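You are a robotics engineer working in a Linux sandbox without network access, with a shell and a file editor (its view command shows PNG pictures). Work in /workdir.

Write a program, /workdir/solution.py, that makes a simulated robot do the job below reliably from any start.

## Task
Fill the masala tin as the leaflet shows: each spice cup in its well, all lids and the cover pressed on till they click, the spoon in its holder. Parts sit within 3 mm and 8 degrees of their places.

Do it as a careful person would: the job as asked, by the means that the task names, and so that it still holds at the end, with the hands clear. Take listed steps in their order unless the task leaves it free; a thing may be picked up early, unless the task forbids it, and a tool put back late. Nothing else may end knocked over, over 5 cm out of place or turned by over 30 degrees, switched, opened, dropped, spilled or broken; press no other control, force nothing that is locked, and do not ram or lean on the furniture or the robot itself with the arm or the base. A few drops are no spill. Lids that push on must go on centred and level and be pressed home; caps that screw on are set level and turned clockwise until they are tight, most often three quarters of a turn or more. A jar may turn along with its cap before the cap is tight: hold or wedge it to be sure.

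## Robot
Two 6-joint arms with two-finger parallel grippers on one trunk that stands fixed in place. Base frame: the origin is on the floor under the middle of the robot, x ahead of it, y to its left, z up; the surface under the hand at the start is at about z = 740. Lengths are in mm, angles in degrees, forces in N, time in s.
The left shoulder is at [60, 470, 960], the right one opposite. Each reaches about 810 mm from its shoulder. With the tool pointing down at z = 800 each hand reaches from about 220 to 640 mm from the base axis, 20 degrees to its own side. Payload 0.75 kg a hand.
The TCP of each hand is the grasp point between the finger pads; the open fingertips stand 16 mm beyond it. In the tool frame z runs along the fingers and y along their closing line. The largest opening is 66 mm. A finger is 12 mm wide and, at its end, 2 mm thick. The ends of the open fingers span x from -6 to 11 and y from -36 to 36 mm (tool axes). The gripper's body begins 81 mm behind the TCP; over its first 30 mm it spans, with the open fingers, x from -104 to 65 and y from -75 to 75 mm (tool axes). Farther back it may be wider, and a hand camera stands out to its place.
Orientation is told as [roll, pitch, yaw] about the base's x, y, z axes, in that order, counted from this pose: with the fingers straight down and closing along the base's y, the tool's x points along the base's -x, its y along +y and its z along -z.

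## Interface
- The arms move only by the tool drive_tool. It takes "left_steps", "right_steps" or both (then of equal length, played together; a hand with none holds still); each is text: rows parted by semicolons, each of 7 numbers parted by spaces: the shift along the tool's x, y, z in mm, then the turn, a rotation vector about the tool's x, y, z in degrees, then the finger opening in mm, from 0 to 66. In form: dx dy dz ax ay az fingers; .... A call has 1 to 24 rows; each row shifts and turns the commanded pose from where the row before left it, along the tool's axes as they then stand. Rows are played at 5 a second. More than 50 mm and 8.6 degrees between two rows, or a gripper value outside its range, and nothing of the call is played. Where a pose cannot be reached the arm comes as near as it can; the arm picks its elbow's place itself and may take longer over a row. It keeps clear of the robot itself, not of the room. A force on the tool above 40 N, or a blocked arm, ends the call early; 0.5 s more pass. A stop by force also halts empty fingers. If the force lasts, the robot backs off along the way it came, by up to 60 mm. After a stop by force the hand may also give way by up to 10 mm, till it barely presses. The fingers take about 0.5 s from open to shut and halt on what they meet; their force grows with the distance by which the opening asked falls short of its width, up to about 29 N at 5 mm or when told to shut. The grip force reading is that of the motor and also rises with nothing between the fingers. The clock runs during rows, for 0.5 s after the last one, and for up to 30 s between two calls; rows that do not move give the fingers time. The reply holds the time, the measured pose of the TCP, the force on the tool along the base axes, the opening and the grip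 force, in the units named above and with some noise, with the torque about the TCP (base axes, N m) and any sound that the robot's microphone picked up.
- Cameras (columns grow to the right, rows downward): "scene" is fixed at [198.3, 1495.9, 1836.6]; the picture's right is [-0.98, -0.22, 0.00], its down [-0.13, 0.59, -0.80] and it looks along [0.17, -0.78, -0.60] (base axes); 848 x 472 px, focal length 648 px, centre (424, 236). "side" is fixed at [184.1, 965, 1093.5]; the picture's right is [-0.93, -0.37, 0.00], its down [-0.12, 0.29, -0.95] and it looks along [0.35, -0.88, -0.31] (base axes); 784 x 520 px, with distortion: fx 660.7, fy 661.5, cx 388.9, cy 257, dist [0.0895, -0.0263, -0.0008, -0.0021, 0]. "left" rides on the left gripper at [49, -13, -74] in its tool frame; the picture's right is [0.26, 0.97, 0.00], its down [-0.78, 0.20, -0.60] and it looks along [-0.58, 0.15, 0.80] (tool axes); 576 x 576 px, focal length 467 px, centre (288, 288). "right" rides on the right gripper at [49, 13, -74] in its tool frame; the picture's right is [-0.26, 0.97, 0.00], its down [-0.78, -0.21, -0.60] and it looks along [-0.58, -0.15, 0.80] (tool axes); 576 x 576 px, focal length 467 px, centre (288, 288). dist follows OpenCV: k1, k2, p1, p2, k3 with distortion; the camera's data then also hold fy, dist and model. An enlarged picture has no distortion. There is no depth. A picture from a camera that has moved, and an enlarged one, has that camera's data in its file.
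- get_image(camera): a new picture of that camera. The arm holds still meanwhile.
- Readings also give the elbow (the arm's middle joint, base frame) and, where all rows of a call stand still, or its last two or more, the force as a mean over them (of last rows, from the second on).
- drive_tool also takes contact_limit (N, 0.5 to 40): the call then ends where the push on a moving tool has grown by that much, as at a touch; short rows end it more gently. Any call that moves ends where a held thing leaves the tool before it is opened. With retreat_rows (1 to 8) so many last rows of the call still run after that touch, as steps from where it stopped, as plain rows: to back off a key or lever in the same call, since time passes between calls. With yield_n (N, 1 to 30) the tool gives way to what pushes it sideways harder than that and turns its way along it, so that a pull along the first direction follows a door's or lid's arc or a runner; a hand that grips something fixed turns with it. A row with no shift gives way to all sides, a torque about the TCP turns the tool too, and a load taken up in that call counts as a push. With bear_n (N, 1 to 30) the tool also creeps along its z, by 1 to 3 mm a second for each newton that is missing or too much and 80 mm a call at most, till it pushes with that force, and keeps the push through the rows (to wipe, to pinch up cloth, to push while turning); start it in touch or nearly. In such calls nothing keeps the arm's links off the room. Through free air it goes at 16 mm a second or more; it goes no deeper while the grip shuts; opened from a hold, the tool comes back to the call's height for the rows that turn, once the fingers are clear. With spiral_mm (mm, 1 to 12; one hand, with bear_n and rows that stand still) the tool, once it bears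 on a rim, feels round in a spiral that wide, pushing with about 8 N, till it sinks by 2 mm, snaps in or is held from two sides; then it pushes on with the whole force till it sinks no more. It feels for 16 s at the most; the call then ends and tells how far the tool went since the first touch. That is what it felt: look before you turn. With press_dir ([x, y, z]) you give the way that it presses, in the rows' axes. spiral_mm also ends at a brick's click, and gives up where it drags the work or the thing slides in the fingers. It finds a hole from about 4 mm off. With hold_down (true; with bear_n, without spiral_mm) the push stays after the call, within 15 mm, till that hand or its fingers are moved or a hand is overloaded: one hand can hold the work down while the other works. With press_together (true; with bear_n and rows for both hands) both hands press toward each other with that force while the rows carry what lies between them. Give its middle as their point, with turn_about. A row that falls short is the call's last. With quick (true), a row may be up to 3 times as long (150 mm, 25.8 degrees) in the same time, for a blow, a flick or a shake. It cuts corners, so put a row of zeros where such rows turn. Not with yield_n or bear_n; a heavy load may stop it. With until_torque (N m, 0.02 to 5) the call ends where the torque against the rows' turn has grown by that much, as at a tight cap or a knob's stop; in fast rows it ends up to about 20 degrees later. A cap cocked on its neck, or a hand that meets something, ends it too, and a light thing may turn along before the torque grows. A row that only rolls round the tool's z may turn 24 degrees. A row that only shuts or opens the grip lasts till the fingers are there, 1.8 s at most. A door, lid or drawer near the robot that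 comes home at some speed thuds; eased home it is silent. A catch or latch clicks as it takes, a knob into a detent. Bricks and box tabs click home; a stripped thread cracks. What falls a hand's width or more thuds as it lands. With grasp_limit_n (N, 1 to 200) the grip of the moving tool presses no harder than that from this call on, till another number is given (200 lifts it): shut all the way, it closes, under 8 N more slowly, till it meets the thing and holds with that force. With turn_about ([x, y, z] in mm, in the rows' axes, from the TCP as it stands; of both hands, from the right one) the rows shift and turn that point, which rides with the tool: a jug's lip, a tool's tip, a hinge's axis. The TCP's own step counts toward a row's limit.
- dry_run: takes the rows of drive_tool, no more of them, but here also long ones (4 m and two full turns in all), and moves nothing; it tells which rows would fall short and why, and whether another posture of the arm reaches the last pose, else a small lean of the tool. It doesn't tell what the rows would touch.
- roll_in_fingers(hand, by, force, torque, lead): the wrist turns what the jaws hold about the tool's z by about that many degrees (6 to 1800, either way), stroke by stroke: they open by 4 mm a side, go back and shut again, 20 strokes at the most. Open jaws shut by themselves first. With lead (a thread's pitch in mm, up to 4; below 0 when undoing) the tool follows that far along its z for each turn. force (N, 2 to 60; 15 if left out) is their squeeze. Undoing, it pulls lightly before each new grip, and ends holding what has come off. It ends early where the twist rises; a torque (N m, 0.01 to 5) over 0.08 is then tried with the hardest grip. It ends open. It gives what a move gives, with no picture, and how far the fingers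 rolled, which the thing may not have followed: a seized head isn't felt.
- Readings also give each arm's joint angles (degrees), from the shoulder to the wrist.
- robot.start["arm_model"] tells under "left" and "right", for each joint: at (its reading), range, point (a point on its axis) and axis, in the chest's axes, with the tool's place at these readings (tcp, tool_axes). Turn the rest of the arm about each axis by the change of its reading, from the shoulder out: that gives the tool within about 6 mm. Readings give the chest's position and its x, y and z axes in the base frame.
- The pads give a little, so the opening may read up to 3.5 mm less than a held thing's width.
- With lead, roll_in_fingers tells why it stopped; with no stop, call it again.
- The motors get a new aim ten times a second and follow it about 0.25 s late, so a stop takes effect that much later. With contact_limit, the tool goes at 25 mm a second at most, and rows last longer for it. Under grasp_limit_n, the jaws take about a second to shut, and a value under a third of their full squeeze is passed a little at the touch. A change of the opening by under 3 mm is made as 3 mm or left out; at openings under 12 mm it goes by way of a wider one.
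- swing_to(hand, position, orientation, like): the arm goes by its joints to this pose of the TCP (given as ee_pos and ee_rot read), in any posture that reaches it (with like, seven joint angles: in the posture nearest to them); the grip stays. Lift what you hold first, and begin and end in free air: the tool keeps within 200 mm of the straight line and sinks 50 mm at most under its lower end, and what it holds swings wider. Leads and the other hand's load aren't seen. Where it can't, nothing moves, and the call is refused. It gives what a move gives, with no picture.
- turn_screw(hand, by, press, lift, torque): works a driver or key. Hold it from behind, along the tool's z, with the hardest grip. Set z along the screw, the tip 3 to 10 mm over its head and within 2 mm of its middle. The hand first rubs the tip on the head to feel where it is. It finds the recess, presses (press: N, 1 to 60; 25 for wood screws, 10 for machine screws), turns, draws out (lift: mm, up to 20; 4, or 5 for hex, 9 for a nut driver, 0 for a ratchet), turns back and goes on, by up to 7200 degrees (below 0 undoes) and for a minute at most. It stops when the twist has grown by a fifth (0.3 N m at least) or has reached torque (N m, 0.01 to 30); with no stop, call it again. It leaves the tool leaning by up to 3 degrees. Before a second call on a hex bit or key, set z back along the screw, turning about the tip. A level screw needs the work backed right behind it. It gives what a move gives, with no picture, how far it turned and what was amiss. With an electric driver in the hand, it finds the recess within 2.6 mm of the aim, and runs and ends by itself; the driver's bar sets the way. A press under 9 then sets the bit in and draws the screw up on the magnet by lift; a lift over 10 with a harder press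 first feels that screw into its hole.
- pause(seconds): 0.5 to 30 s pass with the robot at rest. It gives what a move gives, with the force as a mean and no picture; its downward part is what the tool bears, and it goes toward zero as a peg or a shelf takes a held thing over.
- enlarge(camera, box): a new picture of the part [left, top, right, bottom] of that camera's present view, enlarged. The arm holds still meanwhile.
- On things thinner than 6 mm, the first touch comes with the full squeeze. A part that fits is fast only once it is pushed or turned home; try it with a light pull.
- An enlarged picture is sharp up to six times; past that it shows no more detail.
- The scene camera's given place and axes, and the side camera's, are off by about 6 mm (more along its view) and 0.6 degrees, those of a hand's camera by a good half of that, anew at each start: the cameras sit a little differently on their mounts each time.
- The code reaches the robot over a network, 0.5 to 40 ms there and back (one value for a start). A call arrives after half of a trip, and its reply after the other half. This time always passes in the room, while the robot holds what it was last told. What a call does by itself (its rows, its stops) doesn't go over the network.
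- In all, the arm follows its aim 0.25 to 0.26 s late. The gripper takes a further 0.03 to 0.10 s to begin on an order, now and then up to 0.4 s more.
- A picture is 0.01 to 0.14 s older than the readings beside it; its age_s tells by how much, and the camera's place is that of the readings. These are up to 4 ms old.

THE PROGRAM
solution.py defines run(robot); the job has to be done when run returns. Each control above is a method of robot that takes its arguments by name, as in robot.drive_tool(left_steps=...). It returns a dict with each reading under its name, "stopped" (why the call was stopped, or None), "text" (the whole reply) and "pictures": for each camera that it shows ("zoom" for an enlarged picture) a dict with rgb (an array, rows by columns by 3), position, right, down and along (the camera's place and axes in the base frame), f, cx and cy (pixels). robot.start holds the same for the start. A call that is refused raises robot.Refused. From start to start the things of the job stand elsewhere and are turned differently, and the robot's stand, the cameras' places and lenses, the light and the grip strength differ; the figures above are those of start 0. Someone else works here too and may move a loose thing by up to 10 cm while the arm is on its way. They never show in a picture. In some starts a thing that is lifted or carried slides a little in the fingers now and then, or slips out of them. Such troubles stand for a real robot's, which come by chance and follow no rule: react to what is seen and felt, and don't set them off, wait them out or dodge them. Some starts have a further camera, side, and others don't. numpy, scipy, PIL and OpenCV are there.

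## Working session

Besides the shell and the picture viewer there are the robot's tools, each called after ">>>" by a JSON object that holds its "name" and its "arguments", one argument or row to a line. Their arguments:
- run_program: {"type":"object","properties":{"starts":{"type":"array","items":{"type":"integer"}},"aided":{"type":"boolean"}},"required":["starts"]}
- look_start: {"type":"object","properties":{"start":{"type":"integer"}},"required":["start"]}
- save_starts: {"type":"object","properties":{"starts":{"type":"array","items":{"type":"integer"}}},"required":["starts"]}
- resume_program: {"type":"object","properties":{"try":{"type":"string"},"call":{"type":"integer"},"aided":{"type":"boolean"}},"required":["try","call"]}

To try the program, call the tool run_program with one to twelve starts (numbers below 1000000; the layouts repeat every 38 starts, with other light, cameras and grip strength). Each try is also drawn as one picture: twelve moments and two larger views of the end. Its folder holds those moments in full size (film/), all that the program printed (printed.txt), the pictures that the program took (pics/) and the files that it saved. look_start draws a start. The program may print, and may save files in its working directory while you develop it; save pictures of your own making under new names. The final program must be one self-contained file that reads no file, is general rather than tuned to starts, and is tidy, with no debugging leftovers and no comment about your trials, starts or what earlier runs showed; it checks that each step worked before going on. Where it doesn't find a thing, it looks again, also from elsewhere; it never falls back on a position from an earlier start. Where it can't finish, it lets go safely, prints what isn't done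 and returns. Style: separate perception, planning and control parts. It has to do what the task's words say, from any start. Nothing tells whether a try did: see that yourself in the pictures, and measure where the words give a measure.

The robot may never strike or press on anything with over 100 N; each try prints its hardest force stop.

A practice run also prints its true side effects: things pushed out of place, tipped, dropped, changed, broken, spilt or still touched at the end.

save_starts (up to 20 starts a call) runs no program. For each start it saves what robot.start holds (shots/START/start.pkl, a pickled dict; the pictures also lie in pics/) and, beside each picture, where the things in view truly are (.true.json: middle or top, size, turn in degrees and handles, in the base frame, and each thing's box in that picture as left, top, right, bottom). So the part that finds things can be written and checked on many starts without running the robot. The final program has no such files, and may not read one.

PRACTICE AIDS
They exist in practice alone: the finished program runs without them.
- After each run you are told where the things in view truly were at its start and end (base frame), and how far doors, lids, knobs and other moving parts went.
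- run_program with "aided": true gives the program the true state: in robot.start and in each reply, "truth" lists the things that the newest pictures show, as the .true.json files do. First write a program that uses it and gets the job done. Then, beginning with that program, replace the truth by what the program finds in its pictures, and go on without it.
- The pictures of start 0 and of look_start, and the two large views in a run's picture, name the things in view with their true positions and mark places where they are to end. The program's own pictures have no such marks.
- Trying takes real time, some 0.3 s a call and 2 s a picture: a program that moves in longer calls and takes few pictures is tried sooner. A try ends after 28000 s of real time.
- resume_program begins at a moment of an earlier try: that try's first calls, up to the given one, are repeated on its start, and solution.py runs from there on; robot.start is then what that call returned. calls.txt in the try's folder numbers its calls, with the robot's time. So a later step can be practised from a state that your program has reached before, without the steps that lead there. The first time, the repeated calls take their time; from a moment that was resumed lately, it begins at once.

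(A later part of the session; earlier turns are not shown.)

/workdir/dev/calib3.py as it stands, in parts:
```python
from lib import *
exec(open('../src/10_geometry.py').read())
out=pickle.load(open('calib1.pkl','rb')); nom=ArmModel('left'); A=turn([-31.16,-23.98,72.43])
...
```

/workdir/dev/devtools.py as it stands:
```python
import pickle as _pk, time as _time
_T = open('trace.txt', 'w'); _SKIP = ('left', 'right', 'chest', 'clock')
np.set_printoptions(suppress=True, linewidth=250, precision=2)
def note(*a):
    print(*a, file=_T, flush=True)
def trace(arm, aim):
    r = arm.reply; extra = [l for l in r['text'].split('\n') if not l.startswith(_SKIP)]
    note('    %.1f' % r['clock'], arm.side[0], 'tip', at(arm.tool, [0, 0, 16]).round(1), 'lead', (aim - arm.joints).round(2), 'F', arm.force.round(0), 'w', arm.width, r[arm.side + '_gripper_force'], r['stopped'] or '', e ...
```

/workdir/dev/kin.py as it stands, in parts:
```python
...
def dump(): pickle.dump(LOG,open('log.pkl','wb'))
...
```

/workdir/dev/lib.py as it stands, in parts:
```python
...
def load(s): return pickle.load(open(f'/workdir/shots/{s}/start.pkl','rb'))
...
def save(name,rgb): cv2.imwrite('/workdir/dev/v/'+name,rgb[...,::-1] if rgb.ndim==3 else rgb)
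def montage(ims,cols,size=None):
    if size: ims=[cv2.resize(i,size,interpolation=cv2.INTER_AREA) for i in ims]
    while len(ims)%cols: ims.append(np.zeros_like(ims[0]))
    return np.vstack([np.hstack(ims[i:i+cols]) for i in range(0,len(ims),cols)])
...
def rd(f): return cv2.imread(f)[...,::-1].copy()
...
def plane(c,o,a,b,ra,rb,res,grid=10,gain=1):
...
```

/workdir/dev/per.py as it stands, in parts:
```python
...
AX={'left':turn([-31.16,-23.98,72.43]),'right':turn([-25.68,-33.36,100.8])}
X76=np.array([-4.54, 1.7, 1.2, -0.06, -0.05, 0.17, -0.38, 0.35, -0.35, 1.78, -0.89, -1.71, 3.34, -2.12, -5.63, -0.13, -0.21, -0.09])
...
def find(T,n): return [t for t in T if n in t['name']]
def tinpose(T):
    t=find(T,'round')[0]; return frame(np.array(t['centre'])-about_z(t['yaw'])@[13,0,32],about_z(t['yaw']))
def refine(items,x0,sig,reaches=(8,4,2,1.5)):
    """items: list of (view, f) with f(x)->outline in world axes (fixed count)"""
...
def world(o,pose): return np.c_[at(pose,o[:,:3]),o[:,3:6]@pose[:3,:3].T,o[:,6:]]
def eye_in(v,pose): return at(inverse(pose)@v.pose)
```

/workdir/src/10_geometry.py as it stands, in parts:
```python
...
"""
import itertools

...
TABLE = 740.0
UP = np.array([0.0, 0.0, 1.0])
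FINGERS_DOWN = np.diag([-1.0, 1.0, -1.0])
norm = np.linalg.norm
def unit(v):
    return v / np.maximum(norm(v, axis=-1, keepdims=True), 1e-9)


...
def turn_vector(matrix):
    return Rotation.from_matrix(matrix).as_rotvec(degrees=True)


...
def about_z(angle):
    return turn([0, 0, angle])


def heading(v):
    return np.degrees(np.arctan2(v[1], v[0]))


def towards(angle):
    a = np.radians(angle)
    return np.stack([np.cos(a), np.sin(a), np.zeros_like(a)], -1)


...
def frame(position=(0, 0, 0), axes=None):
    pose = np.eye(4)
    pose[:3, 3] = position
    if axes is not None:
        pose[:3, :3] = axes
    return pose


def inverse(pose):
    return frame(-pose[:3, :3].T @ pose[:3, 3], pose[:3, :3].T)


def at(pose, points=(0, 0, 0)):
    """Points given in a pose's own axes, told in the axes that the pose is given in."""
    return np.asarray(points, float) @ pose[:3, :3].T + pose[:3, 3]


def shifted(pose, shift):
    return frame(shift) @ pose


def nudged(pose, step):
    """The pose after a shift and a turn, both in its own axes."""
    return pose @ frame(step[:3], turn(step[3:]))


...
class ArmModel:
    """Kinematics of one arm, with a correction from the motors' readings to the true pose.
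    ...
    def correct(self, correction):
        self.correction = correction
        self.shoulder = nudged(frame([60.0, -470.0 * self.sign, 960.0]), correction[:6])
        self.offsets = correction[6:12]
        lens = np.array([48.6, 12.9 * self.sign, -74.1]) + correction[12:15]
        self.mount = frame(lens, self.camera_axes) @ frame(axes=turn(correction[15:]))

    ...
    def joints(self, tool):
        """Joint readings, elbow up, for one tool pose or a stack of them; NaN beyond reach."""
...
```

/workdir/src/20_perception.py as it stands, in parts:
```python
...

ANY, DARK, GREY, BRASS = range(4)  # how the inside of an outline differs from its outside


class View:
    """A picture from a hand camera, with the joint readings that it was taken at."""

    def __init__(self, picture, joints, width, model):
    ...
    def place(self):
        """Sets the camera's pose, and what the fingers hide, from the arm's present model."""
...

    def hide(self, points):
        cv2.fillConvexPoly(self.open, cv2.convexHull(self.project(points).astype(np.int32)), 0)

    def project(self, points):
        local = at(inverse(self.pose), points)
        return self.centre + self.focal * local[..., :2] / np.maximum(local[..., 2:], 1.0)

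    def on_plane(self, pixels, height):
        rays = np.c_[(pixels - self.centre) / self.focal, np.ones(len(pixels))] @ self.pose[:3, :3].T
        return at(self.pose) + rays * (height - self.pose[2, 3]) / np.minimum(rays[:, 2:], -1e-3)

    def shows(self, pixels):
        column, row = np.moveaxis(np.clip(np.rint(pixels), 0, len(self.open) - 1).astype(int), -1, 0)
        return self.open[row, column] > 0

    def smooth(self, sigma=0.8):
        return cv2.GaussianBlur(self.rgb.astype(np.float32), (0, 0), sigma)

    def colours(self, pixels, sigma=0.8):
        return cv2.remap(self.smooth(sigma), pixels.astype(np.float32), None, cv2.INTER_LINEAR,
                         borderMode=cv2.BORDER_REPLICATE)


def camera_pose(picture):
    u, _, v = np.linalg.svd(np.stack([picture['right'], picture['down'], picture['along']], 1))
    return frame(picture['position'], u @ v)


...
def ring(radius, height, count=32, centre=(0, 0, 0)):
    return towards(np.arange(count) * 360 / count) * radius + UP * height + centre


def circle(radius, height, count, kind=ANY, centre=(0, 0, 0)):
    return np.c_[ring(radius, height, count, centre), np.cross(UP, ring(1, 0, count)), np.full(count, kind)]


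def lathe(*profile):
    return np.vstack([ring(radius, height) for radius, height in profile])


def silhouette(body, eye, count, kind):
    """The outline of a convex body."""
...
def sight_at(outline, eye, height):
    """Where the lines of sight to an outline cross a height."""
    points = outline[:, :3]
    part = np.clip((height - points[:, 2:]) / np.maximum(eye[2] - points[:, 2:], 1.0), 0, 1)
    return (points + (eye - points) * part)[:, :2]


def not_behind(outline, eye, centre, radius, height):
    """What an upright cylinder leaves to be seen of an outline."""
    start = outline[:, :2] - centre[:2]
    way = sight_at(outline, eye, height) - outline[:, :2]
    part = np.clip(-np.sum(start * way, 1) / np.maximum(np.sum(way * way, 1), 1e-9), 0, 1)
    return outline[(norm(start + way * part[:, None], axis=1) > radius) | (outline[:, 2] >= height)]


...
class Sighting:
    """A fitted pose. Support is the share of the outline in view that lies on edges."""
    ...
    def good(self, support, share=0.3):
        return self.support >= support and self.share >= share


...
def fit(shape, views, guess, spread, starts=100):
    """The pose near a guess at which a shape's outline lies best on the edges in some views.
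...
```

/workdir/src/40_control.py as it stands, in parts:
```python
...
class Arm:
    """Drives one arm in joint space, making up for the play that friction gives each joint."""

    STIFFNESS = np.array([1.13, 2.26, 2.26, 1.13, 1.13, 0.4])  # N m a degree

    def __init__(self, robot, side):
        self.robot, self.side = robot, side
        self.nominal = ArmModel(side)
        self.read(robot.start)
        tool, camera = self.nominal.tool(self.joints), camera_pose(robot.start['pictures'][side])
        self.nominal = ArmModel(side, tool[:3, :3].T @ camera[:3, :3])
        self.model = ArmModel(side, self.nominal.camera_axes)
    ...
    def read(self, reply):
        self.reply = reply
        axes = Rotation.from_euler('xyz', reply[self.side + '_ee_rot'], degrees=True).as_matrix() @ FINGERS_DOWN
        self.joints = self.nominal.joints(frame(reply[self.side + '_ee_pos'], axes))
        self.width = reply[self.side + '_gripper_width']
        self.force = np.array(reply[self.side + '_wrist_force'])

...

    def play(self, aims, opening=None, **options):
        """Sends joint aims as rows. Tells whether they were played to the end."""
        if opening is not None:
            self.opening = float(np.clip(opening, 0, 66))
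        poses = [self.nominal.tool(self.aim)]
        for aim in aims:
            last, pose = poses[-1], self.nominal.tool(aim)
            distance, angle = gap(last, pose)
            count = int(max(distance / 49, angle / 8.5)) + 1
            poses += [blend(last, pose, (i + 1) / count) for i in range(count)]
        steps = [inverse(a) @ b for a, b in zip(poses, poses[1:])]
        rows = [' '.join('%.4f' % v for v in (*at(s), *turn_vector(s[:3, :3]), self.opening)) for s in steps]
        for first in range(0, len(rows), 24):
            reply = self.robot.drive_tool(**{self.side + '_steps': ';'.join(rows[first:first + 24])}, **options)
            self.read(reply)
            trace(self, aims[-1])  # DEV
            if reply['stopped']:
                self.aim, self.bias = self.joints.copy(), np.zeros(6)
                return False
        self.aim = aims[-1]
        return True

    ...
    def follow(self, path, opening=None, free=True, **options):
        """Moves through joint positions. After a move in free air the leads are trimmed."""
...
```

View /workdir/dev/v/z.png

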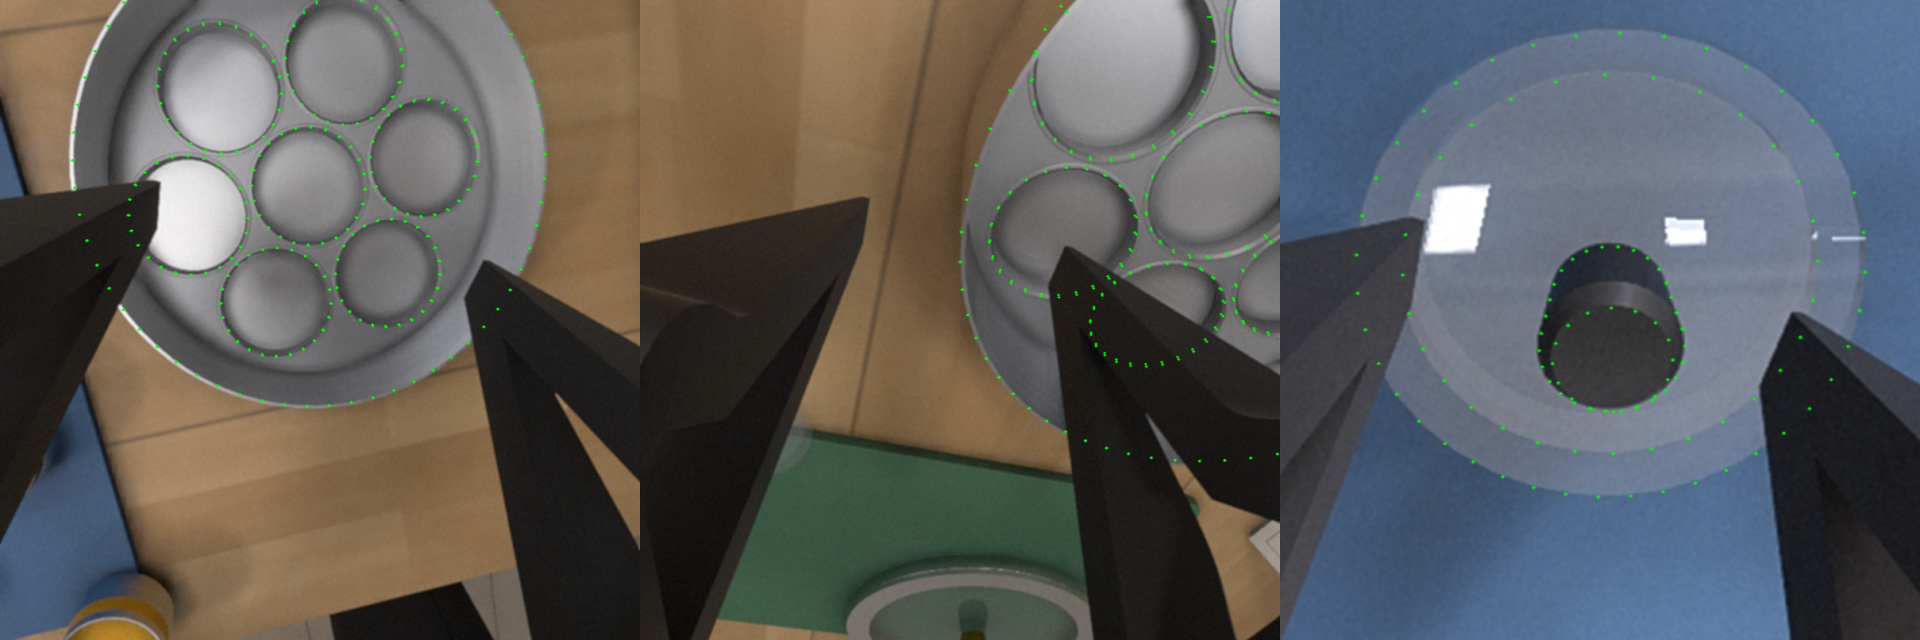

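```bash
cd /workdir/dev && cat > t.py <<'EOF'
from per import *
import per
per.FINGER_PARTS=[np.array([[7.8,0,17],[8.5,2,17],[-2.5,0,17],[-22.5,5.7,-40],[22,20,-40],[25,5,-40],[-22,25,-40]])]
L=pickle.load(open('../runs/010_start76/log.pkl','rb')); m=ArmModel('left',AX['left'],X76)
def tin(eye):
    o=np.vstack([circle(28.4,13.3,24,ANY,c) for c in [np.zeros(3),*ring(61.5,0,12)[1::2]]]); o=o[norm(sight_at(o,eye,64),axis=1)<95]
    return np.vstack([circle(98,64,90),circle(96.6,64,90),o])
items=[]
for i in (0,1,2,7,8,12,17,18,22,27,28,32):
    l=L[i]; v=View(l['pic'],l['q'],l['w'],m)
    if 50<v.width<55: v.hide(at(v.tool,lathe((28,5),(28,42))+[2.5,0,0]))
    T=tinpose(l['truth']); t=time.time(); s=fit(tin,[v],T,[1,1,.3,.1,.1,1]); print(i,'%.2f %.2f %.2fs'%(s.support,s.share,time.time()-t),at(s.pose)-at(T),end='; ')
    for t in find(l['truth'],' cup'): 
        if norm(t['centre']-at(T))<90: v.hide(lathe((28,-18),(28,18))+t['centre'])
    items.append((v,s.pose))
def emap(centres,rs,zs,inside=True):
    R,Z=np.meshgrid(rs,zs); S=0;N=0
    for v,T in items:
        g=v.smooth(.7); G=np.sqrt((cv2.Sobel(g,-1,1,0)**2+cv2.Sobel(g,-1,0,1)**2).mean(2))/8; G=G/(G+4); eye=eye_in(v,T)
        for c in centres:
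            P=c+ring(1,0,24)[:,None,None]*R[...,None]+UP*Z[...,None]; u=v.project(at(T,P)); w=v.shows(u)
            if inside: w&=(norm(sight_at(P.reshape(-1,3),eye,64),axis=1)<94).reshape(w.shape)
            S=S+(cv2.remap(G,u.reshape(-1,len(rs),2).astype('f4'),None,1).reshape(w.shape)*w).sum(0); N=N+w.sum(0)
    M=S/np.maximum(N,1); pk=(M==cv2.dilate(M,np.ones((7,7))))&(M>np.percentile(M,70)); print('\n',[(round(float(a),1),round(float(b),1),round(float(c),2)) for a,b,c in zip(R[pk],Z[pk],M[pk])])
    return cv2.resize(cv2.applyColorMap((255*(M-M.min())/np.ptp(M)).astype('uint8'),cv2.COLORMAP_JET)[...,::-1],(400,400),interpolation=0)
a=emap([np.zeros(3),*ring(61.5,0,12)[1::2]],np.arange(24,34,.1),np.arange(20,0,-.2))
b=emap([np.zeros(3)],np.arange(92,102,.1),np.arange(69,59,-.1),False)
c=emap([np.zeros(3)],np.arange(90,100,.1),np.arange(20,0,-.2))
save('z.png',montage([a,b,c],3))
EOF
python3 t.py
```

```text
0 0.38 0.33 0.03s [ 0.88  0.28 -0.13]; 1 0.38 0.33 0.03s [ 0.35  0.23 -0.03]; 2 0.67 0.75 0.09s [ 0.76 -0.43 -0.12]; 7 0.67 0.30 0.06s [-0.54  0.68 -0.06]; 8 0.63 0.28 0.03s [-0.22  0.63 -0.11]; 12 0.62 0.49 0.09s [-0.45  0.54 -0.12]; 17 0.67 0.43 0.10s [-0.3   0.73 -0.21]; 18 0.62 0.50 0.10s [-0.12  0.58 -0.31]; 22 0.62 0.77 0.03s [ 0.79 -0.43 -0.25]; 27 0.70 0.48 0.03s [ 0.74 -0.31 -0.29]; 28 0.64 0.49 0.04s [ 0.62 -0.26 -0.44]; 32 0.62 0.77 0.04s [ 0.74 -0.25 -0.25]; 
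 [(28.8, 15.4, 0.66), (28.4, 13.2, 0.65), (28.1, 9.2, 0.51), (27.1, 8.8, 0.53), (27.4, 6.4, 0.51), (27.5, 3.8, 0.55), (25.9, 2.2, 0.54)]

 [(96.7, 64.0, 0.78), (98.0, 64.0, 0.76), (98.0, 63.2, 0.75)]

 [(92.0, 20.0, 0.42), (97.5, 18.0, 0.47), (90.3, 16.0, 0.43), (93.7, 15.8, 0.46), (91.8, 14.4, 0.43), (97.4, 13.8, 0.43), (92.8, 13.6, 0.42), (98.4, 13.0, 0.43), (95.2, 12.4, 0.46), (99.5, 12.4, 0.43), (99.9, 12.0, 0.43), (97.1, 10.4, 0.45), (98.1, 9.8, 0.44), (99.9, 8.8, 0.45), (97.7, 8.0, 0.42)]
```

View /workdir/dev/v/z.png

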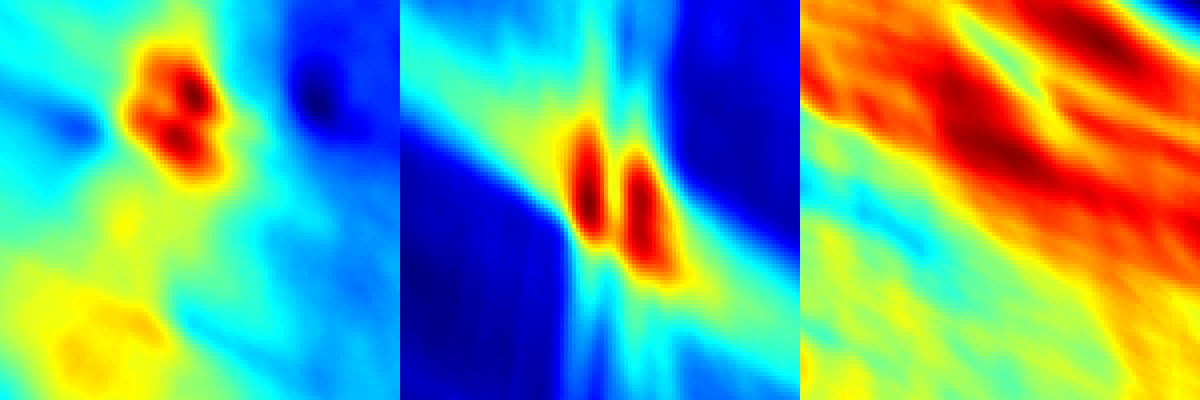

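```bash
cd /workdir/dev && cat > t.py <<'EOF'
from per import *
import per; per.FINGER_PARTS=[]
L=pickle.load(open('../runs/010_start76/log.pkl','rb')); m=ArmModel('left',AX['left'],X76)
W=[View(l['pic'],l['q'],l['w'],m) for l in L if round(l['w'])==66][:4]
XS={0:[-4.81, 1.78, 0.5, -0.08, -0.12, 0.16, -0.36, 0.48, -0.49, 1.77, -0.83, -1.44, -0.59, 1.17, 3.59, 0.15, 0.1, 0.09],38:[-4.93, 1.35, 0.53, -0.05, -0.1, 0.2, -0.45, 0.38, -0.45, 1.82, -0.79, -1.72, 2.79, -1.34, -3.13, 0.11, 0.29, 0.26]}
for s,X in XS.items():
    mm=ArmModel('left',AX['left'],np.array(X))
    for l in pickle.load(open('../runs/006_start%d/log.pkl'%s,'rb'))[:16:4]: W.append(View(l['pic'],W[0].joints,66.05,mm))
def seg(a,b,n): a=np.array(a,float);b=np.array(b,float); t=np.linspace(.12,.88,n)[:,None]; return np.c_[a+(b-a)*t,unit(b-a)+0*t,np.full(n,DARK)]
def fing(x,w):
    o=[]
    for s,y in ((1,x[:2]),(-1,x[2:4])):
        k=np.vstack([seg([y[0],2,17],[y[1],16,-13],10),seg([-2.5,0,17],[7.5,0.1,17],5),seg([-22.5,5.7,-40],[-2,0,17],16)]); k[:,1]+=w/2
        o.append(k*[1,s,1,s,1,s,1])
    return np.vstack(o)
for sg in (1,-1):
    it=[(v,lambda x,v=v:world(fing(x,v.width)*[1,1,1,sg,sg,sg,1],v.tool)) for v in W]
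    print(sg,refine(it,[8,13,8,13],[1,5,1,5],(20,10,4,3)))
L=pickle.load(open('../runs/007_start76/log.pkl','rb')); nom=ArmModel('left')
def vw(i,j):
    r=L[i]['read']; return View(L[j]['pic'],nom.joints(frame(r['left_ee_pos'],Rotation.from_euler('xyz',r['left_ee_rot'],degrees=True).as_matrix()@FINGERS_DOWN)),66,m)
def cdict(v): return dict(rgb=v.rgb,position=at(v.pose),right=v.pose[:3,0],down=v.pose[:3,1],along=v.pose[:3,2],f=v.focal,cx=v.centre[0]+.5,cy=v.centre[1]+.5)
print({k:v for k,v in L[4]['pic'].items() if k!='rgb'}); print({k:v for k,v in L[3]['pic'].items() if k!='rgb'})
ims=[plane(cdict(vw(3,3)),[581,230,748],np.array([0,-1,0]),-UP,(-20,20),(-85,5),.15,5,1.5),plane(cdict(vw(5,5)),[581,230,748],np.array([1,0,0]),-UP,(-20,20),(-85,5),.15,5,1.5),plane(cdict(vw(5,5)),[510.6,48.5,740],towards(3.35),-UP,(90,130),(-85,5),.15,5,1.5),plane(cdict(vw(10,10)),[510.6,48.5,785],towards(3.35),towards(3.35-90),(90,130),(-45,45),.15,5,1.5)]
save('z.png',np.hstack(ims))
EOF
python3 t.py
```

```text
  matched 0.27 rms 2.69
1 [ 8.03 14.5   8.78 16.66]
  matched 0.92 rms 0.54
-1 [ 7.68 13.5   7.8  13.34]
{'position': array([409.7, 237.1, 867.9]), 'right': array([-0.07,  0.99, -0.15]), 'down': array([0.3 , 0.17, 0.94]), 'along': array([ 0.95,  0.02, -0.31]), 'f': 1081.5, 'cx': 331.9, 'cy': 433.0, 'age_s': 0.047}
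{'position': array([409.7, 237.1, 867.9]), 'right': array([-0.07,  0.99, -0.15]), 'down': array([0.3 , 0.17, 0.94]), 'along': array([ 0.95,  0.02, -0.31]), 'f': 466.6, 'cx': 288.0, 'cy': 288.0, 'age_s': 0.027}
```

View /workdir/dev/v/z.png

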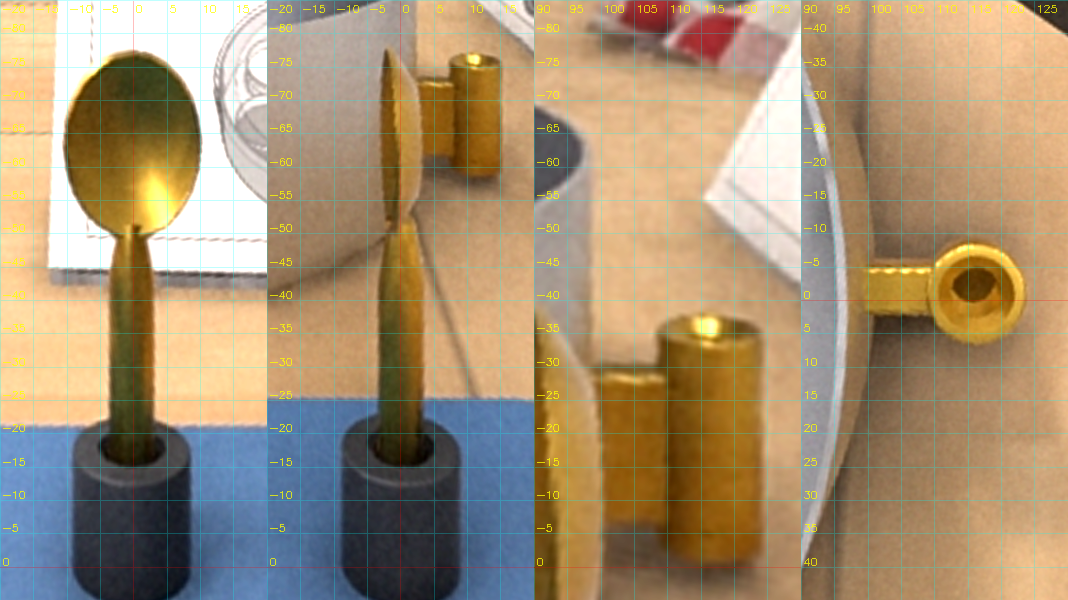

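```bash
cd /workdir/src && python3 - <<'EOF'
s=open('20_perception.py').read()
s=s.replace('''    def hide(self, points):
        cv2.fillConvexPoly(self.open, cv2.convexHull(self.project(points).astype(np.int32)), 0)
''','''    def hide(self, points):
        self.open = cv2.fillConvexPoly(self.open.copy(), cv2.convexHull(self.project(points).astype(np.int32)), 0)

    def from_tool(self):
        """The same view with the tool's axes in the place of the base frame."""
        view = copy.copy(self)
        view.tool, view.pose = np.eye(4), self.model.mount
        return view
''')
s=s.replace('''ANY, DARK, GREY, BRASS = range(4)  # how the inside of an outline differs from its outside
''','''ANY, DARK, GREY, BRASS = range(4)  # how the inside of an outline differs from its outside

# What a shut finger and its carriage hide from the hand's camera (tool axes).
FINGER_PARTS = [np.array([[7.7, 0, 17], [7.7, 2, 17], [-2.5, 0, 17], [-28, 7, -55], [19.5, 31, -45], [25, 6, -45]]),
                np.array([[26, 4, -36], [29, 4, -36], [30, 22, -38], [30, 26, -52], [25, 5, -58]])]
''')
open('20_perception.py','w').write(s)
s=open('10_geometry.py').read().replace("import itertools","import copy\nimport itertools")
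open('10_geometry.py','w').write(s)
EOF
cat > 22_shapes.py <<'EOF'
# ---- The things of the job. Each stands upright along its own z.

class Cup:
    """Origin in the middle of the rim."""
    radius, below, above = 27.0, 36.0, 0.0
    body = lathe((27, 0), (27, -36))

    @staticmethod
    def outline(eye, count=40):
        spice = circle(25.8, -13.5, count)
        band = np.vstack([circle(27, -5.4, count), circle(27, -14.1, count)])
        facing = np.sum(unit(eye - band[:, :3])[:, :2] * band[:, :2], 1) > 8
        return np.vstack([circle(27, 0, count), circle(25.8, 0, count), band[facing],
                          spice[norm(sight_at(spice, eye, 0), axis=1) < 24]])


class Lid:
    """Origin at the foot of the knob."""
    radius, below, above = 28.0, 9.0, 13.0
    knob = lathe((6.5, 0), (7.5, 10.8), (6, 13))
    body = np.vstack([knob, lathe((28, -1), (24, -9))])

    @staticmethod
    def outline(eye):
        disc = np.vstack([circle(28, -0.4, 56, GREY), circle(23.3, -3.2, 20)])
        return np.vstack([silhouette(Lid.knob, eye, 36, DARK), not_behind(disc, eye, np.zeros(3), 8, 13)])


class Cover:
    """Origin in the middle of the steel ring's top."""
    radius, below, above = 102.0, 14.0, 20.0
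    body = lathe((102, 0), (102, -14), (12, 20))

    @staticmethod
    def outline(eye):
        return np.vstack([circle(102, 0, 70), circle(85, 0, 70)])


class Spoon:
    """Origin at the end of the handle; the bowl is wide along x and hollow towards -y."""
    radius, below, above = 11.0, 0.0, 77.0
    handle = lathe((3.4, 0), (3.5, 41), (2, 50))
    bowl = np.vstack([ring(size, depth)[:, [0, 2, 1]] * [10.3, 1, 14] + [0, 0, 63.3]
                      for size, depth in ((1, -1.2), (0.75, 1.4), (0.4, 3))])
    stand = lathe((9, 0), (9, 18))
    body = np.vstack([handle, bowl])

    @staticmethod
    def outline(eye, hidden=-1.0):
        handle = silhouette(Spoon.handle, eye, 48, BRASS)
        handle = handle[(handle[:, 2] > hidden) & (handle[:, 2] < 46)]
        return np.vstack([not_behind(handle, eye, np.zeros(3), 1, 77), silhouette(Spoon.bowl, eye, 40, BRASS)])

    @staticmethod
    def standing(eye):
        return np.vstack([Spoon.outline(eye, 22), silhouette(Spoon.stand, eye, 24, DARK)])


class Tin:
    """Origin in the middle of its underside; x points to the spoon holder."""
    radius, below, above = 98.0, 0.0, 64.0
    wells = np.vstack([np.zeros(3), 61.5 * towards(np.arange(30, 360, 60))])
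    floor = 4.0
    holder = np.array([116.0, 0.0, 36.0])
    tube = lathe((8, 0), (8, -33.5)) + holder

    @staticmethod
    def outline(eye, filled=(), holder=True):
        inside = np.vstack([circle(radius, height, 20, ANY, well) for i, well in enumerate(Tin.wells)
                            for radius, height in (((27, 40), (25.8, 40)) if i in filled else
                                                   ((28.4, 13.2), (28.8, 15.4)))])
        for i in filled:
            inside = not_behind(inside, eye, Tin.wells[i], 27.5, 40)
        parts = [circle(98, 64, 90), circle(96.7, 64, 90), inside[norm(sight_at(inside, eye, 64), axis=1) < 95]]
        if holder:
            parts.append(not_behind(silhouette(Tin.tube, eye, 24, BRASS), eye, np.zeros(3), 99, 64))
        return np.vstack(parts)


def finger_outline(width):
    """The edges of both open fingers, in the tool's axes."""
    corners = np.array([[-22.5, 5.7, -40], [-2.2, 0, 17], [7.5, 0.1, 17], [7.7, 2, 17], [13.4, 16, -13]])
    rows = []
    for a, b, count in ((1, 0, 16), (2, 1, 6), (3, 4, 12)):
        for t in np.linspace(0.12, 0.88, count):
            way = corners[b] - corners[a]
            rows.append(np.r_[corners[a] + t * way + [0, width / 2, 0], unit(way), DARK])
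    return np.vstack([rows, np.array(rows) * [1, -1, 1, -1, 1, -1, 1]])


EOF
cat > 24_detect.py <<'EOF'
# ---- Finding things

def circles_in(view, radius, height, most):
    """Middles of level circles of a radius at a height, the plainest first."""
    smooth = view.smooth(1.0)
    dx, dy = cv2.Sobel(smooth, -1, 1, 0), cv2.Sobel(smooth, -1, 0, 1)
    rows, columns = np.nonzero(cv2.Canny(dx.astype(np.int16), dy.astype(np.int16), 16, 36, L2gradient=True) * view.open)
    channel = np.argmax(np.hypot(dx[rows, columns], dy[rows, columns]), 1)
    pixels, along = np.c_[columns, rows], unit(np.c_[-dy[rows, columns, channel], dx[rows, columns, channel]])
    points = view.on_plane(pixels, height)
    ways = view.on_plane(pixels + along, height) - points
    across = np.cross(unit(ways), UP) * radius
    cell, corner = np.sqrt(radius) / 2, at(view.pose)[:2] - 700
    lines = np.arange(0, 1400, cell)
    votes = sum(np.histogram2d(*(middles[:, :2] - corner).T, (lines, lines),
                               weights=np.minimum(norm(ways, axis=1), 1.5))[0]
                for middles in (points + across, points - across))
    votes = cv2.GaussianBlur(votes, (0, 0), 1.5) * 2.25 / radius
    peaks = np.argwhere((votes == cv2.dilate(votes, np.ones((11, 11)))) & (votes > 0.15))
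    peaks = sorted(peaks, key=lambda peak: -votes[tuple(peak)])[:most]
    return [np.r_[corner + (peak + 0.5) * cell, height] for peak in peaks]


def bare_tin(eye):
    return Tin.outline(eye, holder=False)


def sight_tin(view, spread, outline=bare_tin):
    """The tin, wherever it is in a view; its turn is known up to a sixth."""
    best = Sighting(np.eye(4))
    for middle in circles_in(view, Tin.radius, TABLE + Tin.above, 2):
        for yaw in (0, 15, 30, 45):
            seen = fit(outline, [view], frame(middle - UP * Tin.above, about_z(yaw)), spread, 60)
            if seen.share > 0.3 and seen.support > best.support:
                best = seen
    return fit(outline, [view], best.pose, np.multiply(spread, 0.6)) if best.share else best


def level(pose, height=TABLE):
    return frame([*pose[:2, 3], height], about_z(heading(pose[:3, 0])))


def turn_to_holder(views, tin):
    """Of the tin's six like turns, the one that has brass where the holder belongs; None if none has."""
    scores = np.zeros(6)
    turns = [tin @ frame(axes=about_z(60 * i)) for i in range(6)]
    for view in views:
        for i, pose in enumerate(turns):
            top = not_behind(circle(4, 0, 12, ANY, Tin.holder), at(inverse(pose) @ view.pose), np.zeros(3), 102, 66)
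            pixels = view.project(at(pose, top[:, :3]))
            if view.shows(pixels).sum() > 8:
                red, green, blue = view.colours(pixels[None])[0].T
                scores[i] += np.mean((blue < 0.19 * (red + green)) & (green > 0.4 * red) & (red > green))
    first, second = np.argsort(-scores)[:2]
    return turns[first] if scores[first] > 0.5 + 1.5 * scores[second] else None


class Calibration:
    """Learns an arm's correction from how its camera sees its own fingers and the standing tin."""

    EXPECTED = np.repeat([5, 0.5, 0.7, 2.5, 4, 0.4], 3) * np.r_[np.ones(7), 2, 2, np.ones(9)]

    def __init__(self, model):
        self.model = model
        self.fingers = []
        self.tins = []

    @staticmethod
    def record(view, seen):
        doubt = np.linalg.inv(4 * seen.information + 1e-6 * np.eye(6)) + np.diag(np.repeat([0.35, 0.12], 3) ** 2)
        return inverse(view.pose) @ seen.pose, np.linalg.cholesky(np.linalg.inv(doubt)).T

    def add_fingers(self, views):
        views = [view.from_tool() for view in views]
        seen = fit(lambda eye: finger_outline(views[0].width), views, np.eye(4), [3, 3, 4, 0.3, 0.3, 0.3], 200)
        note('fingers', self.model.side, round(seen.support, 2), at(seen.pose))  # DEV
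        if seen.good(0.35):
            self.fingers = [self.record(views[0], seen)]

    def add_tin(self, view, seen, stand):
        """Sightings with the same stand show the tin in one and the same place."""
        self.tins.append((view.joints, stand, *self.record(view, seen)))

    def solve(self):
        stands = {stand: level(self.model.tool(joints) @ self.model.mount @ seen) for joints, stand, seen, _ in self.tins}

        def miss(seen, expected, weight):
            step = inverse(seen) @ expected
            step = step @ frame(axes=about_z(-60 * round(heading(step[:3, 0]) / 60)))
            error = weight @ np.r_[at(step), turn_vector(step[:3, :3])]
            return error / (1 + error @ error / 25) ** 0.3

        def misses(x):
            model = ArmModel(self.model.side, self.model.camera_axes, x[:18])
            places = {stand: nudged(pose, [a, b, 0, 0, 0, c])
                      for (stand, pose), (a, b, c) in zip(stands.items(), x[18:].reshape(-1, 3))}
            return np.concatenate([x[:18] / self.EXPECTED]
                                  + [miss(model.mount @ seen, np.eye(4), weight) for seen, weight in self.fingers]
                                  + [miss(model.tool(joints) @ model.mount @ seen, places[stand], weight)
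                                     for joints, stand, seen, weight in self.tins])

        result = least_squares(misses, np.r_[self.model.correction, np.zeros(3 * len(stands))], method='lm', xtol=1e-3)
        self.model.correct(result.x[:18])
        note('calibration', self.model.side, result.x[:18], norm(result.fun[18:].reshape(-1, 6), axis=1).round(1))  # DEV


EOF
cat > 30_planning.py <<'EOF'
# =============================================================================
# Planning
# =============================================================================


def hand_turns(yaws, leans, rolls=(0,)):
    """Tool orientations: leaning about the fingers' closing line, rolled across it, and turned about the vertical."""
    angles = np.array(list(itertools.product(leans, rolls, yaws)), float)
    turns = np.tile(np.eye(4), (len(angles), 1, 1))
    turns[:, :3, :3] = Rotation.from_euler('yxz', angles, degrees=True).as_matrix() @ FINGERS_DOWN
    return turns


def strain(model, tools):
    """How near tool poses come to the joints' limits and dead points: 0 when at ease, infinite when beyond."""
    q = model.joints(tools)
    room = np.minimum(q - [-60, -60, 22, -130, 16, -170], [110, 68, 165, 130, 123, 170] - q) / [5, 5, 12, 60, 25, 15]
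    return np.where(np.all(room > 0, -1), np.sum(np.clip(1 - room, 0, 1) ** 2, -1), np.inf)


def effort(model, tools, joints):
    """The largest turn of a joint on the way to tool poses, in right angles."""
    return np.nan_to_num(np.abs(model.joints(tools) - joints), nan=1e3).max(-1) / 90


def viewpoints(model, target, distances, pixel=(288, 200), focal=467.0):
    """Tool poses from which the hand's camera has a point in the clear part of its picture, and their lines of sight."""
    ray = model.mount[:3, :3] @ unit(np.r_[np.subtract(pixel, 288), focal])
    turns = hand_turns(range(0, 360, 15), range(-48, 49, 8), (-24, -12, 0, 12, 24))
    tools = np.vstack([frame(target) @ turns @ frame(-at(model.mount) - ray * distance) for distance in distances])
    tools = tools[np.isfinite(strain(model, tools))]
    return tools, tools[:, :3, :3] @ ray


def route(model, start, goal, lift_needed):
    """Joint positions from one place to another, raised wherever the hand would come too low."""
    count = int(np.abs(goal - start).max() / 2) + 2
    tools = np.array([model.tool(start + (goal - start) * t) for t in np.linspace(0, 1, count + 1)])
    lifts = np.maximum(lift_needed(tools), 0)
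    tools = np.array([tools[0], *(shifted(tool, UP * lift) for tool, lift in zip(tools, lifts)), tools[-1]])
    joints = model.joints(tools)
    usable = np.isfinite(joints).all(1)
    tools, joints = tools[usable], np.clip(joints[usable], model.LOWEST + 1.5, model.HIGHEST - 1.5)
    rows = np.cumsum([0] + [max(distance / 40, angle / 7.5) for distance, angle in map(gap, tools, tools[1:])])
    count = int(rows[-1]) + 1
    marks = np.r_[0.4, np.arange(1, count), count - 0.3, count] / count * rows[-1]
    return np.array([np.interp(marks, rows, column) for column in joints.T]).T


EOF
python3 - <<'EOF'
s=open('40_control.py').read()
s=s.replace("[1.13, 2.26, 2.26, 1.13, 1.13, 0.4]","[2.2, 4.3, 4.3, 2.2, 2.2, 0.8]")
s=s.replace('''    def play(self''','''    def look(self):
        reply = self.robot.get_image(camera=self.side)
        picture = reply['pictures'][self.side]
        tool = shifted(camera_pose(picture), self.picture_shift) @ inverse(self.nominal.mount)
        view = View(picture, self.nominal.joints(tool), self.width, self.model)
        log_view(view, reply)  # DEV
        return view

    def play(self''')
open('40_control.py','w').write(s)
EOF
cat >> ../dev/devtools.py <<'EOF'
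import sys as _sys
_V = open('views.pkl', 'wb'); _N = [0]; _TRUTH = [[]]
def log_view(view, reply):
    f = _sys._getframe(2); tag = []
    while f and f.f_code.co_name != 'run' and len(tag) < 4: tag.append(f.f_code.co_name); f = f.f_back
    view.number = _N[0]; _N[0] += 1; _TRUTH[0] = reply.get('truth') or []
    _pk.dump(dict(tag=tag, side=view.model.side, q=view.joints, w=view.width, x=view.model.correction, axes=view.model.camera_axes, truth=reply.get('truth')), _V); _V.flush()
    note('  view', view.number, view.model.side[0], '<'.join(tag))
EOF
cat >> ../dev/per.py <<'EOF'
def note(*a): print(*a)
def runviews(run,final=True):
    d=glob.glob('/workdir/runs/'+run)[0]; f=open(d+'/views.pkl','rb'); R=[]
    while True:
        try: R.append(pickle.load(f))
        except Exception: break
    P=[p for p in sorted(glob.glob(d+'/pics/*.png'),key=lambda p:int(os.path.basename(p).split('_')[0])) if '/000_' not in p]; last={r['side']:r['x'] for r in R}
    class Lazy:
        rec=R
        def __len__(s): return len(R)
        def __getitem__(s,i):
            r=R[i]; v=View(dict(rgb=rd(P[i]),f=466.6,cx=288,cy=288),r['q'],r['w'],ArmModel(r['side'],r['axes'],last[r['side']] if final else r['x'])); v.truth=r['truth']; v.tag=r['tag']; v.number=i; return v
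    return Lazy()
EOF
cd .. && cat > dev/exp2.py <<'EOF'
def find(T,n): return [t for t in T if n in t['name']]
def run(robot):
    arms=[Arm(robot,s) for s in ('left','right')]; cal={a:Calibration(a.model) for a in arms}; T0=robot.start['truth']
    low=np.array([[0,0,16],[62,0,-72],[-104,0,-95],[0,75,-72],[0,-75,-72],[0,36,16],[0,-36,16]])
    def lift(tools): return 845-(tools[:,2,:3]@low.T+tools[:,2,3:]).min(1)
    def go(a,q): a.follow(route(a.model,a.joints,np.array(q,float),lift))
    SURVEY=[(5,-14,104,0,105,0),(-5,19,72,0,99,0),(22,19,72,0,99,0),(48,19,72,0,99,0),(50,-14,104,0,105,0)]
    go(arms[0],SURVEY[0]); V={}
    for a in arms[::-1]:
        V[a]=[]
        for q in (SURVEY[::-1] if a.side=='right' else SURVEY): go(a,q); V[a].append(a.look())
        cal[a].add_fingers(V[a]); cal[a].solve()
    best=None
    for a in arms:
        for v in V[a]:
            v.place(); s=sight_tin(v,[6,6,8,2,2,6]); note('tin',v.number,round(s.support,2),round(s.share,2),at(s.pose))
            if s.good(.42): cal[a].add_tin(v,s,0); best=max(best or (0,),(s.support*s.share,v,inverse(v.pose)@s.pose))
        cal[a].solve()
    best[1].place(); tin=level(best[1].pose@best[2])
    def view_of(a,p,dist,cost):
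        tools,rays=viewpoints(a.model,p,dist); c=cost(tools,rays)+strain(a.model,tools)*.2+np.where(lift(tools)>0,1e3,0)+norm(tools[:,:3,3]-p,axis=1)/600; go(a,a.model.joints(tools[np.argmin(c)])); return a.look()
    for a in arms:
        for spin in (-140,-70,0,70,140):
            v=view_of(a,at(tin)+UP*40,(230,280,330),lambda t,r:r[:,2]*2+np.abs(a.model.joints(t)[:,5]-spin)/40)
            s=sight_tin(v,[6,6,8,2,2,6]); note('tin',v.number,round(s.support,2),round(s.share,2),at(s.pose),v.joints)
            if s.good(.42): cal[a].add_tin(v,s,0); rel=inverse(v.pose)@s.pose; cal[a].solve(); v.place(); tin=level(v.pose@rel)
        for v in V[a]: v.place()
        if a.side=='left': P=[np.array(t['centre']) for t in find(T0,'spoon')+sorted(find(T0,'clear'),key=lambda t:-t['tilt']*(t['centre'][1]>0)-t['centre'][0]/100)[:2]+sorted([t for t in T0 if t['name'].endswith('cup')],key=lambda t:-t['tilt'])[:1]]
        else:
            C=[fit(Cover.outline,[v],frame(p),[5,5,4,1,1,0]) for v in V[a] for p in circles_in(v,85,762,2)]; C=max(C,key=lambda s:s.support*s.share); note('cover',C.support,at(C.pose))
            P=[at(C.pose)]+[np.array(t['centre']) for t in find(T0,'clear') if t['centre'][1]<-50][:2]
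        for p in P:
            view_of(a,p,(150,190,230),lambda t,r:r[:,2]*2+effort(a.model,t,a.joints)*.1); r0=unit(p-at(a.tool@a.model.mount))
            view_of(a,p,(150,190,230),lambda t,r:np.abs(r@r0-.75)*3+r[:,2]*.5+effort(a.model,t,a.joints)*.3)
        go(a,SURVEY[0])
EOF
cat src/[1-4]*.py dev/devtools.py dev/exp2.py > solution.py
```

```text
(no output)
```

>>> {"name": "run_program", "arguments": {
  "starts": [1],
  "aided": true
}}

```text
start 1: the program ran to its end; ended at 113 s after 72 calls; force stops 0; side effects: none; picture: runs/011_start1/film.png
truly, at the start (base frame, mm): round spice tin middle [497.0, -63.0, 772.0], turned -99.0 degrees; cardamom cup middle [335.0, 397.0, 758.0], turned 7.0 degrees; turmeric cup middle [283.0, 123.0, 765.0], turned -16.0 degrees; chilli cup middle [555.0, 360.0, 763.0], turned -151.0 degrees; rock salt cup middle [452.0, 395.0, 758.0], turned -94.0 degrees; mustard seed cup middle [413.0, 130.0, 766.0], turned -90.0 degrees; rose petal cup middle [392.0, 226.0, 766.0], turned -96.0 degrees; cumin cup middle [300.0, 256.0, 766.0], turned 98.0 degrees; brass spice spoon middle [581.0, 130.0, 787.0], turned -90.0 degrees; clear cup lid middle [505.0, 255.0, 759.0], turned 5.0 degrees; clear cup lid middle [497.0, 130.0, 759.0], turned 90.0 degrees; clear cup lid middle [693.0, 291.0, 751.0], turned 53.0 degrees; clear cup lid middle [581.0, 215.0, 759.0], turned 90.0 degrees; clear cup lid middle [333.0, -263.0, 759.0], turned -119.0 degrees; clear cup lid middle [323.0, -388.0, 759.0], turned 93.0 degrees; clear cup lid middle [292.0, -477.0, 759.0], turned -18.0 degrees
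truly, at the end (base frame, mm): round spice tin middle [497.0, -63.0, 772.0], turned -99.0 degrees; cardamom cup middle [335.0, 397.0, 758.0], turned 7.0 degrees; turmeric cup middle [283.0, 123.0, 765.0], turned -16.0 degrees; chilli cup middle [555.0, 360.0, 763.0], turned -151.0 degrees; rock salt cup middle [452.0, 395.0, 758.0], turned -94.0 degrees; mustard seed cup middle [413.0, 130.0, 766.0], turned -90.0 degrees; rose petal cup middle [392.0, 226.0, 766.0], turned -96.0 degrees; cumin cup middle [300.0, 256.0, 766.0], turned 98.0 degrees; brass spice spoon middle [581.0, 130.0, 787.0], turned -90.0 degrees; clear cup lid middle [505.0, 255.0, 759.0], turned 5.0 degrees; clear cup lid middle [497.0, 130.0, 759.0], turned 90.0 degrees; clear cup lid middle [693.0, 291.0, 751.0], turned 53.0 degrees; clear cup lid middle [581.0, 215.0, 759.0], turned 90.0 degrees; clear cup lid middle [333.0, -263.0, 759.0], turned -119.0 degrees; clear cup lid middle [323.0, -388.0, 759.0], turned 93.0 degrees; clear cup lid middle [292.0, -477.0, 759.0], turned -18.0 degrees
```

```bash
cd /workdir; grep -v '^  ' runs/011_start1/trace.txt | cut -c1-220; ls runs/011_start1/pics | head -12
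```

```text
fingers right 0.0 [0. 0. 0.]
calibration right [0. 0. 0. 0. 0. 0. 0. 0. 0. 0. 0. 0. 0. 0. 0. 0. 0. 0.] []
fingers left 0.0 [0. 0. 0.]
calibration left [0. 0. 0. 0. 0. 0. 0. 0. 0. 0. 0. 0. 0. 0. 0. 0. 0. 0.] []
tin 5 0.21 1.0 [462.71 438.09 734.99]
tin 6 0.0 0.0 [0. 0. 0.]
tin 7 0.34 0.34 [770.51 -21.99 739.18]
tin 8 0.58 0.99 [491.51 -60.1  743.14]
tin 9 0.56 0.76 [491.53 -62.31 740.78]
calibration left [-0.   -0.    1.65  0.09  0.01  0.    0.    0.45 -0.66 -2.49  0.79 -0.23  0.51 -0.69  0.76 -0.01  0.07  0.06] [2.8 4.3]
tin 0 0.62 0.82 [522.94 -45.12 758.04]
tin 1 0.64 1.0 [513.95 -44.65 752.25]
tin 2 0.25 0.95 [ 503.38 -377.81  718.13]
tin 3 0.32 1.0 [ 763.33 -571.53  737.85]
tin 4 0.42 0.6 [ 761.69 -573.01  731.05]
calibration right [-0.   -0.    3.55 -0.11  0.03 -0.    0.    0.93 -0.78  1.24  3.29 -1.69  0.73  1.42  0.82  0.08  0.03 -0.04] [3.7 1.5]
tin 10 0.62 0.74 [510.69 -48.55 743.43] [  49.72   44.68   52.98   -3.28   55.99 -140.62]
calibration left [-0.   -0.    1.89  0.15 -0.03  0.   -0.    0.56 -0.62 -2.47  1.36 -0.2  -0.82 -0.38  0.5  -0.67 -0.12 -0.08] [2.6 4.5 0.4]
tin 11 0.62 0.82 [503.9  -43.08 740.48] [ 66.11  47.79  58.5  -49.82  63.5  -73.73]
calibration left [ 0.    0.    1.16  0.3   0.25  0.   -0.    0.11 -0.42 -2.55  1.27 -0.29 -0.88 -0.1   0.49 -0.71 -0.13 -0.08] [2.9 4.5 0.7 1.1]
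tin 12 0.63 0.82 [502.76 -42.24 739.43] [44.59 54.82 32.53 14.3  83.8   0.49]
calibration left [ 0.    0.    1.8   0.31  0.25  0.   -0.   -0.14 -0.1  -2.56  1.13 -0.23 -1.61 -0.41  1.58 -0.69 -0.18 -0.11] [3.2 4.5 0.8 0.9 0.6]
tin 13 0.63 0.83 [502.63 -43.04 740.32] [41.11 46.09 51.54 31.55 61.7  72.51]
calibration left [ 0.    0.    1.92  0.36  0.34  0.   -0.   -0.21 -0.16 -2.6   1.13 -0.24 -1.83 -0.45  1.89 -0.67 -0.19 -0.12] [3.3 4.5 0.8 0.8 0.5 0.9]
tin 14 0.62 0.83 [502.72 -43.5  740.14] [ 42.23  50.68  42.3   21.73  59.35 142.21]
calibration left [-0.    0.    2.13  0.39  0.39  0.   -0.   -0.24 -0.21 -2.62  1.07 -0.25 -2.09 -0.44  2.11 -0.6  -0.19 -0.12] [3.4 4.5 1.3 1.  0.6 0.8 1.8]
tin 23 0.7 0.84 [488.91 -45.99 740.67] [  54.12   50.04   41.21  -26.35   74.   -138.58]
calibration right [ 0.    0.    3.59 -0.09  0.08  0.    0.    0.95 -0.78  1.28  3.3  -1.63 -2.19  1.98 -0.08  0.01 -0.01 -0.09] [3.7 1.6 0.2]
tin 24 0.66 0.83 [484.39 -48.98 740.6 ] [ 54.66  37.61  64.23 -28.91  68.58 -68.83]
calibration right [ 0.    0.    5.29  0.14  0.32  0.    0.    0.84 -0.96  0.98  3.5  -1.61 -3.6   2.28  4.12 -0.04 -0.1  -0.16] [3.9 1.6 1.1 2.3]
tin 25 0.68 0.84 [484.71 -47.32 739.94] [32.51 52.58 37.64 23.09 93.75  3.91]
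calibration right [ 0.   -0.    2.27 -0.09  0.28 -0.   -0.    0.3  -0.64  1.07  3.42 -1.75 -3.56  1.55  3.39 -0.09 -0.03 -0.11] [4.3 2.7 1.2 2.1 1.6]
tin 26 0.66 0.82 [485.6  -47.01 740.67] [31.23 47.8  47.44 33.14 79.74 70.48]
calibration right [ 0.   -0.    1.78 -0.05  0.38 -0.    0.    0.21 -0.6   0.97  3.37 -1.8  -3.78  1.55  3.09 -0.06 -0.02 -0.1 ] [4.5 2.8 1.2 2.  1.6 1.1]
tin 27 0.68 0.83 [486.08 -47.67 740.05] [ 39.2   38.51  60.86  14.41  57.98 140.38]
calibration right [-0.   -0.    1.62 -0.04  0.4  -0.    0.    0.22 -0.63  0.97  3.39 -1.79 -3.69  1.72  2.93 -0.06 -0.04 -0.12] [4.5 2.8 1.3 1.9 1.7 1.3 0.6]
cover 0.7690659875315374 [ 484.68 -375.66  759.62]
000_left.json
000_left.png
000_right.json
000_right.png
000_scene.json
000_scene.png
000_side.json
000_side.png
003_right.json
003_right.png
006_right.json
006_right.png
```

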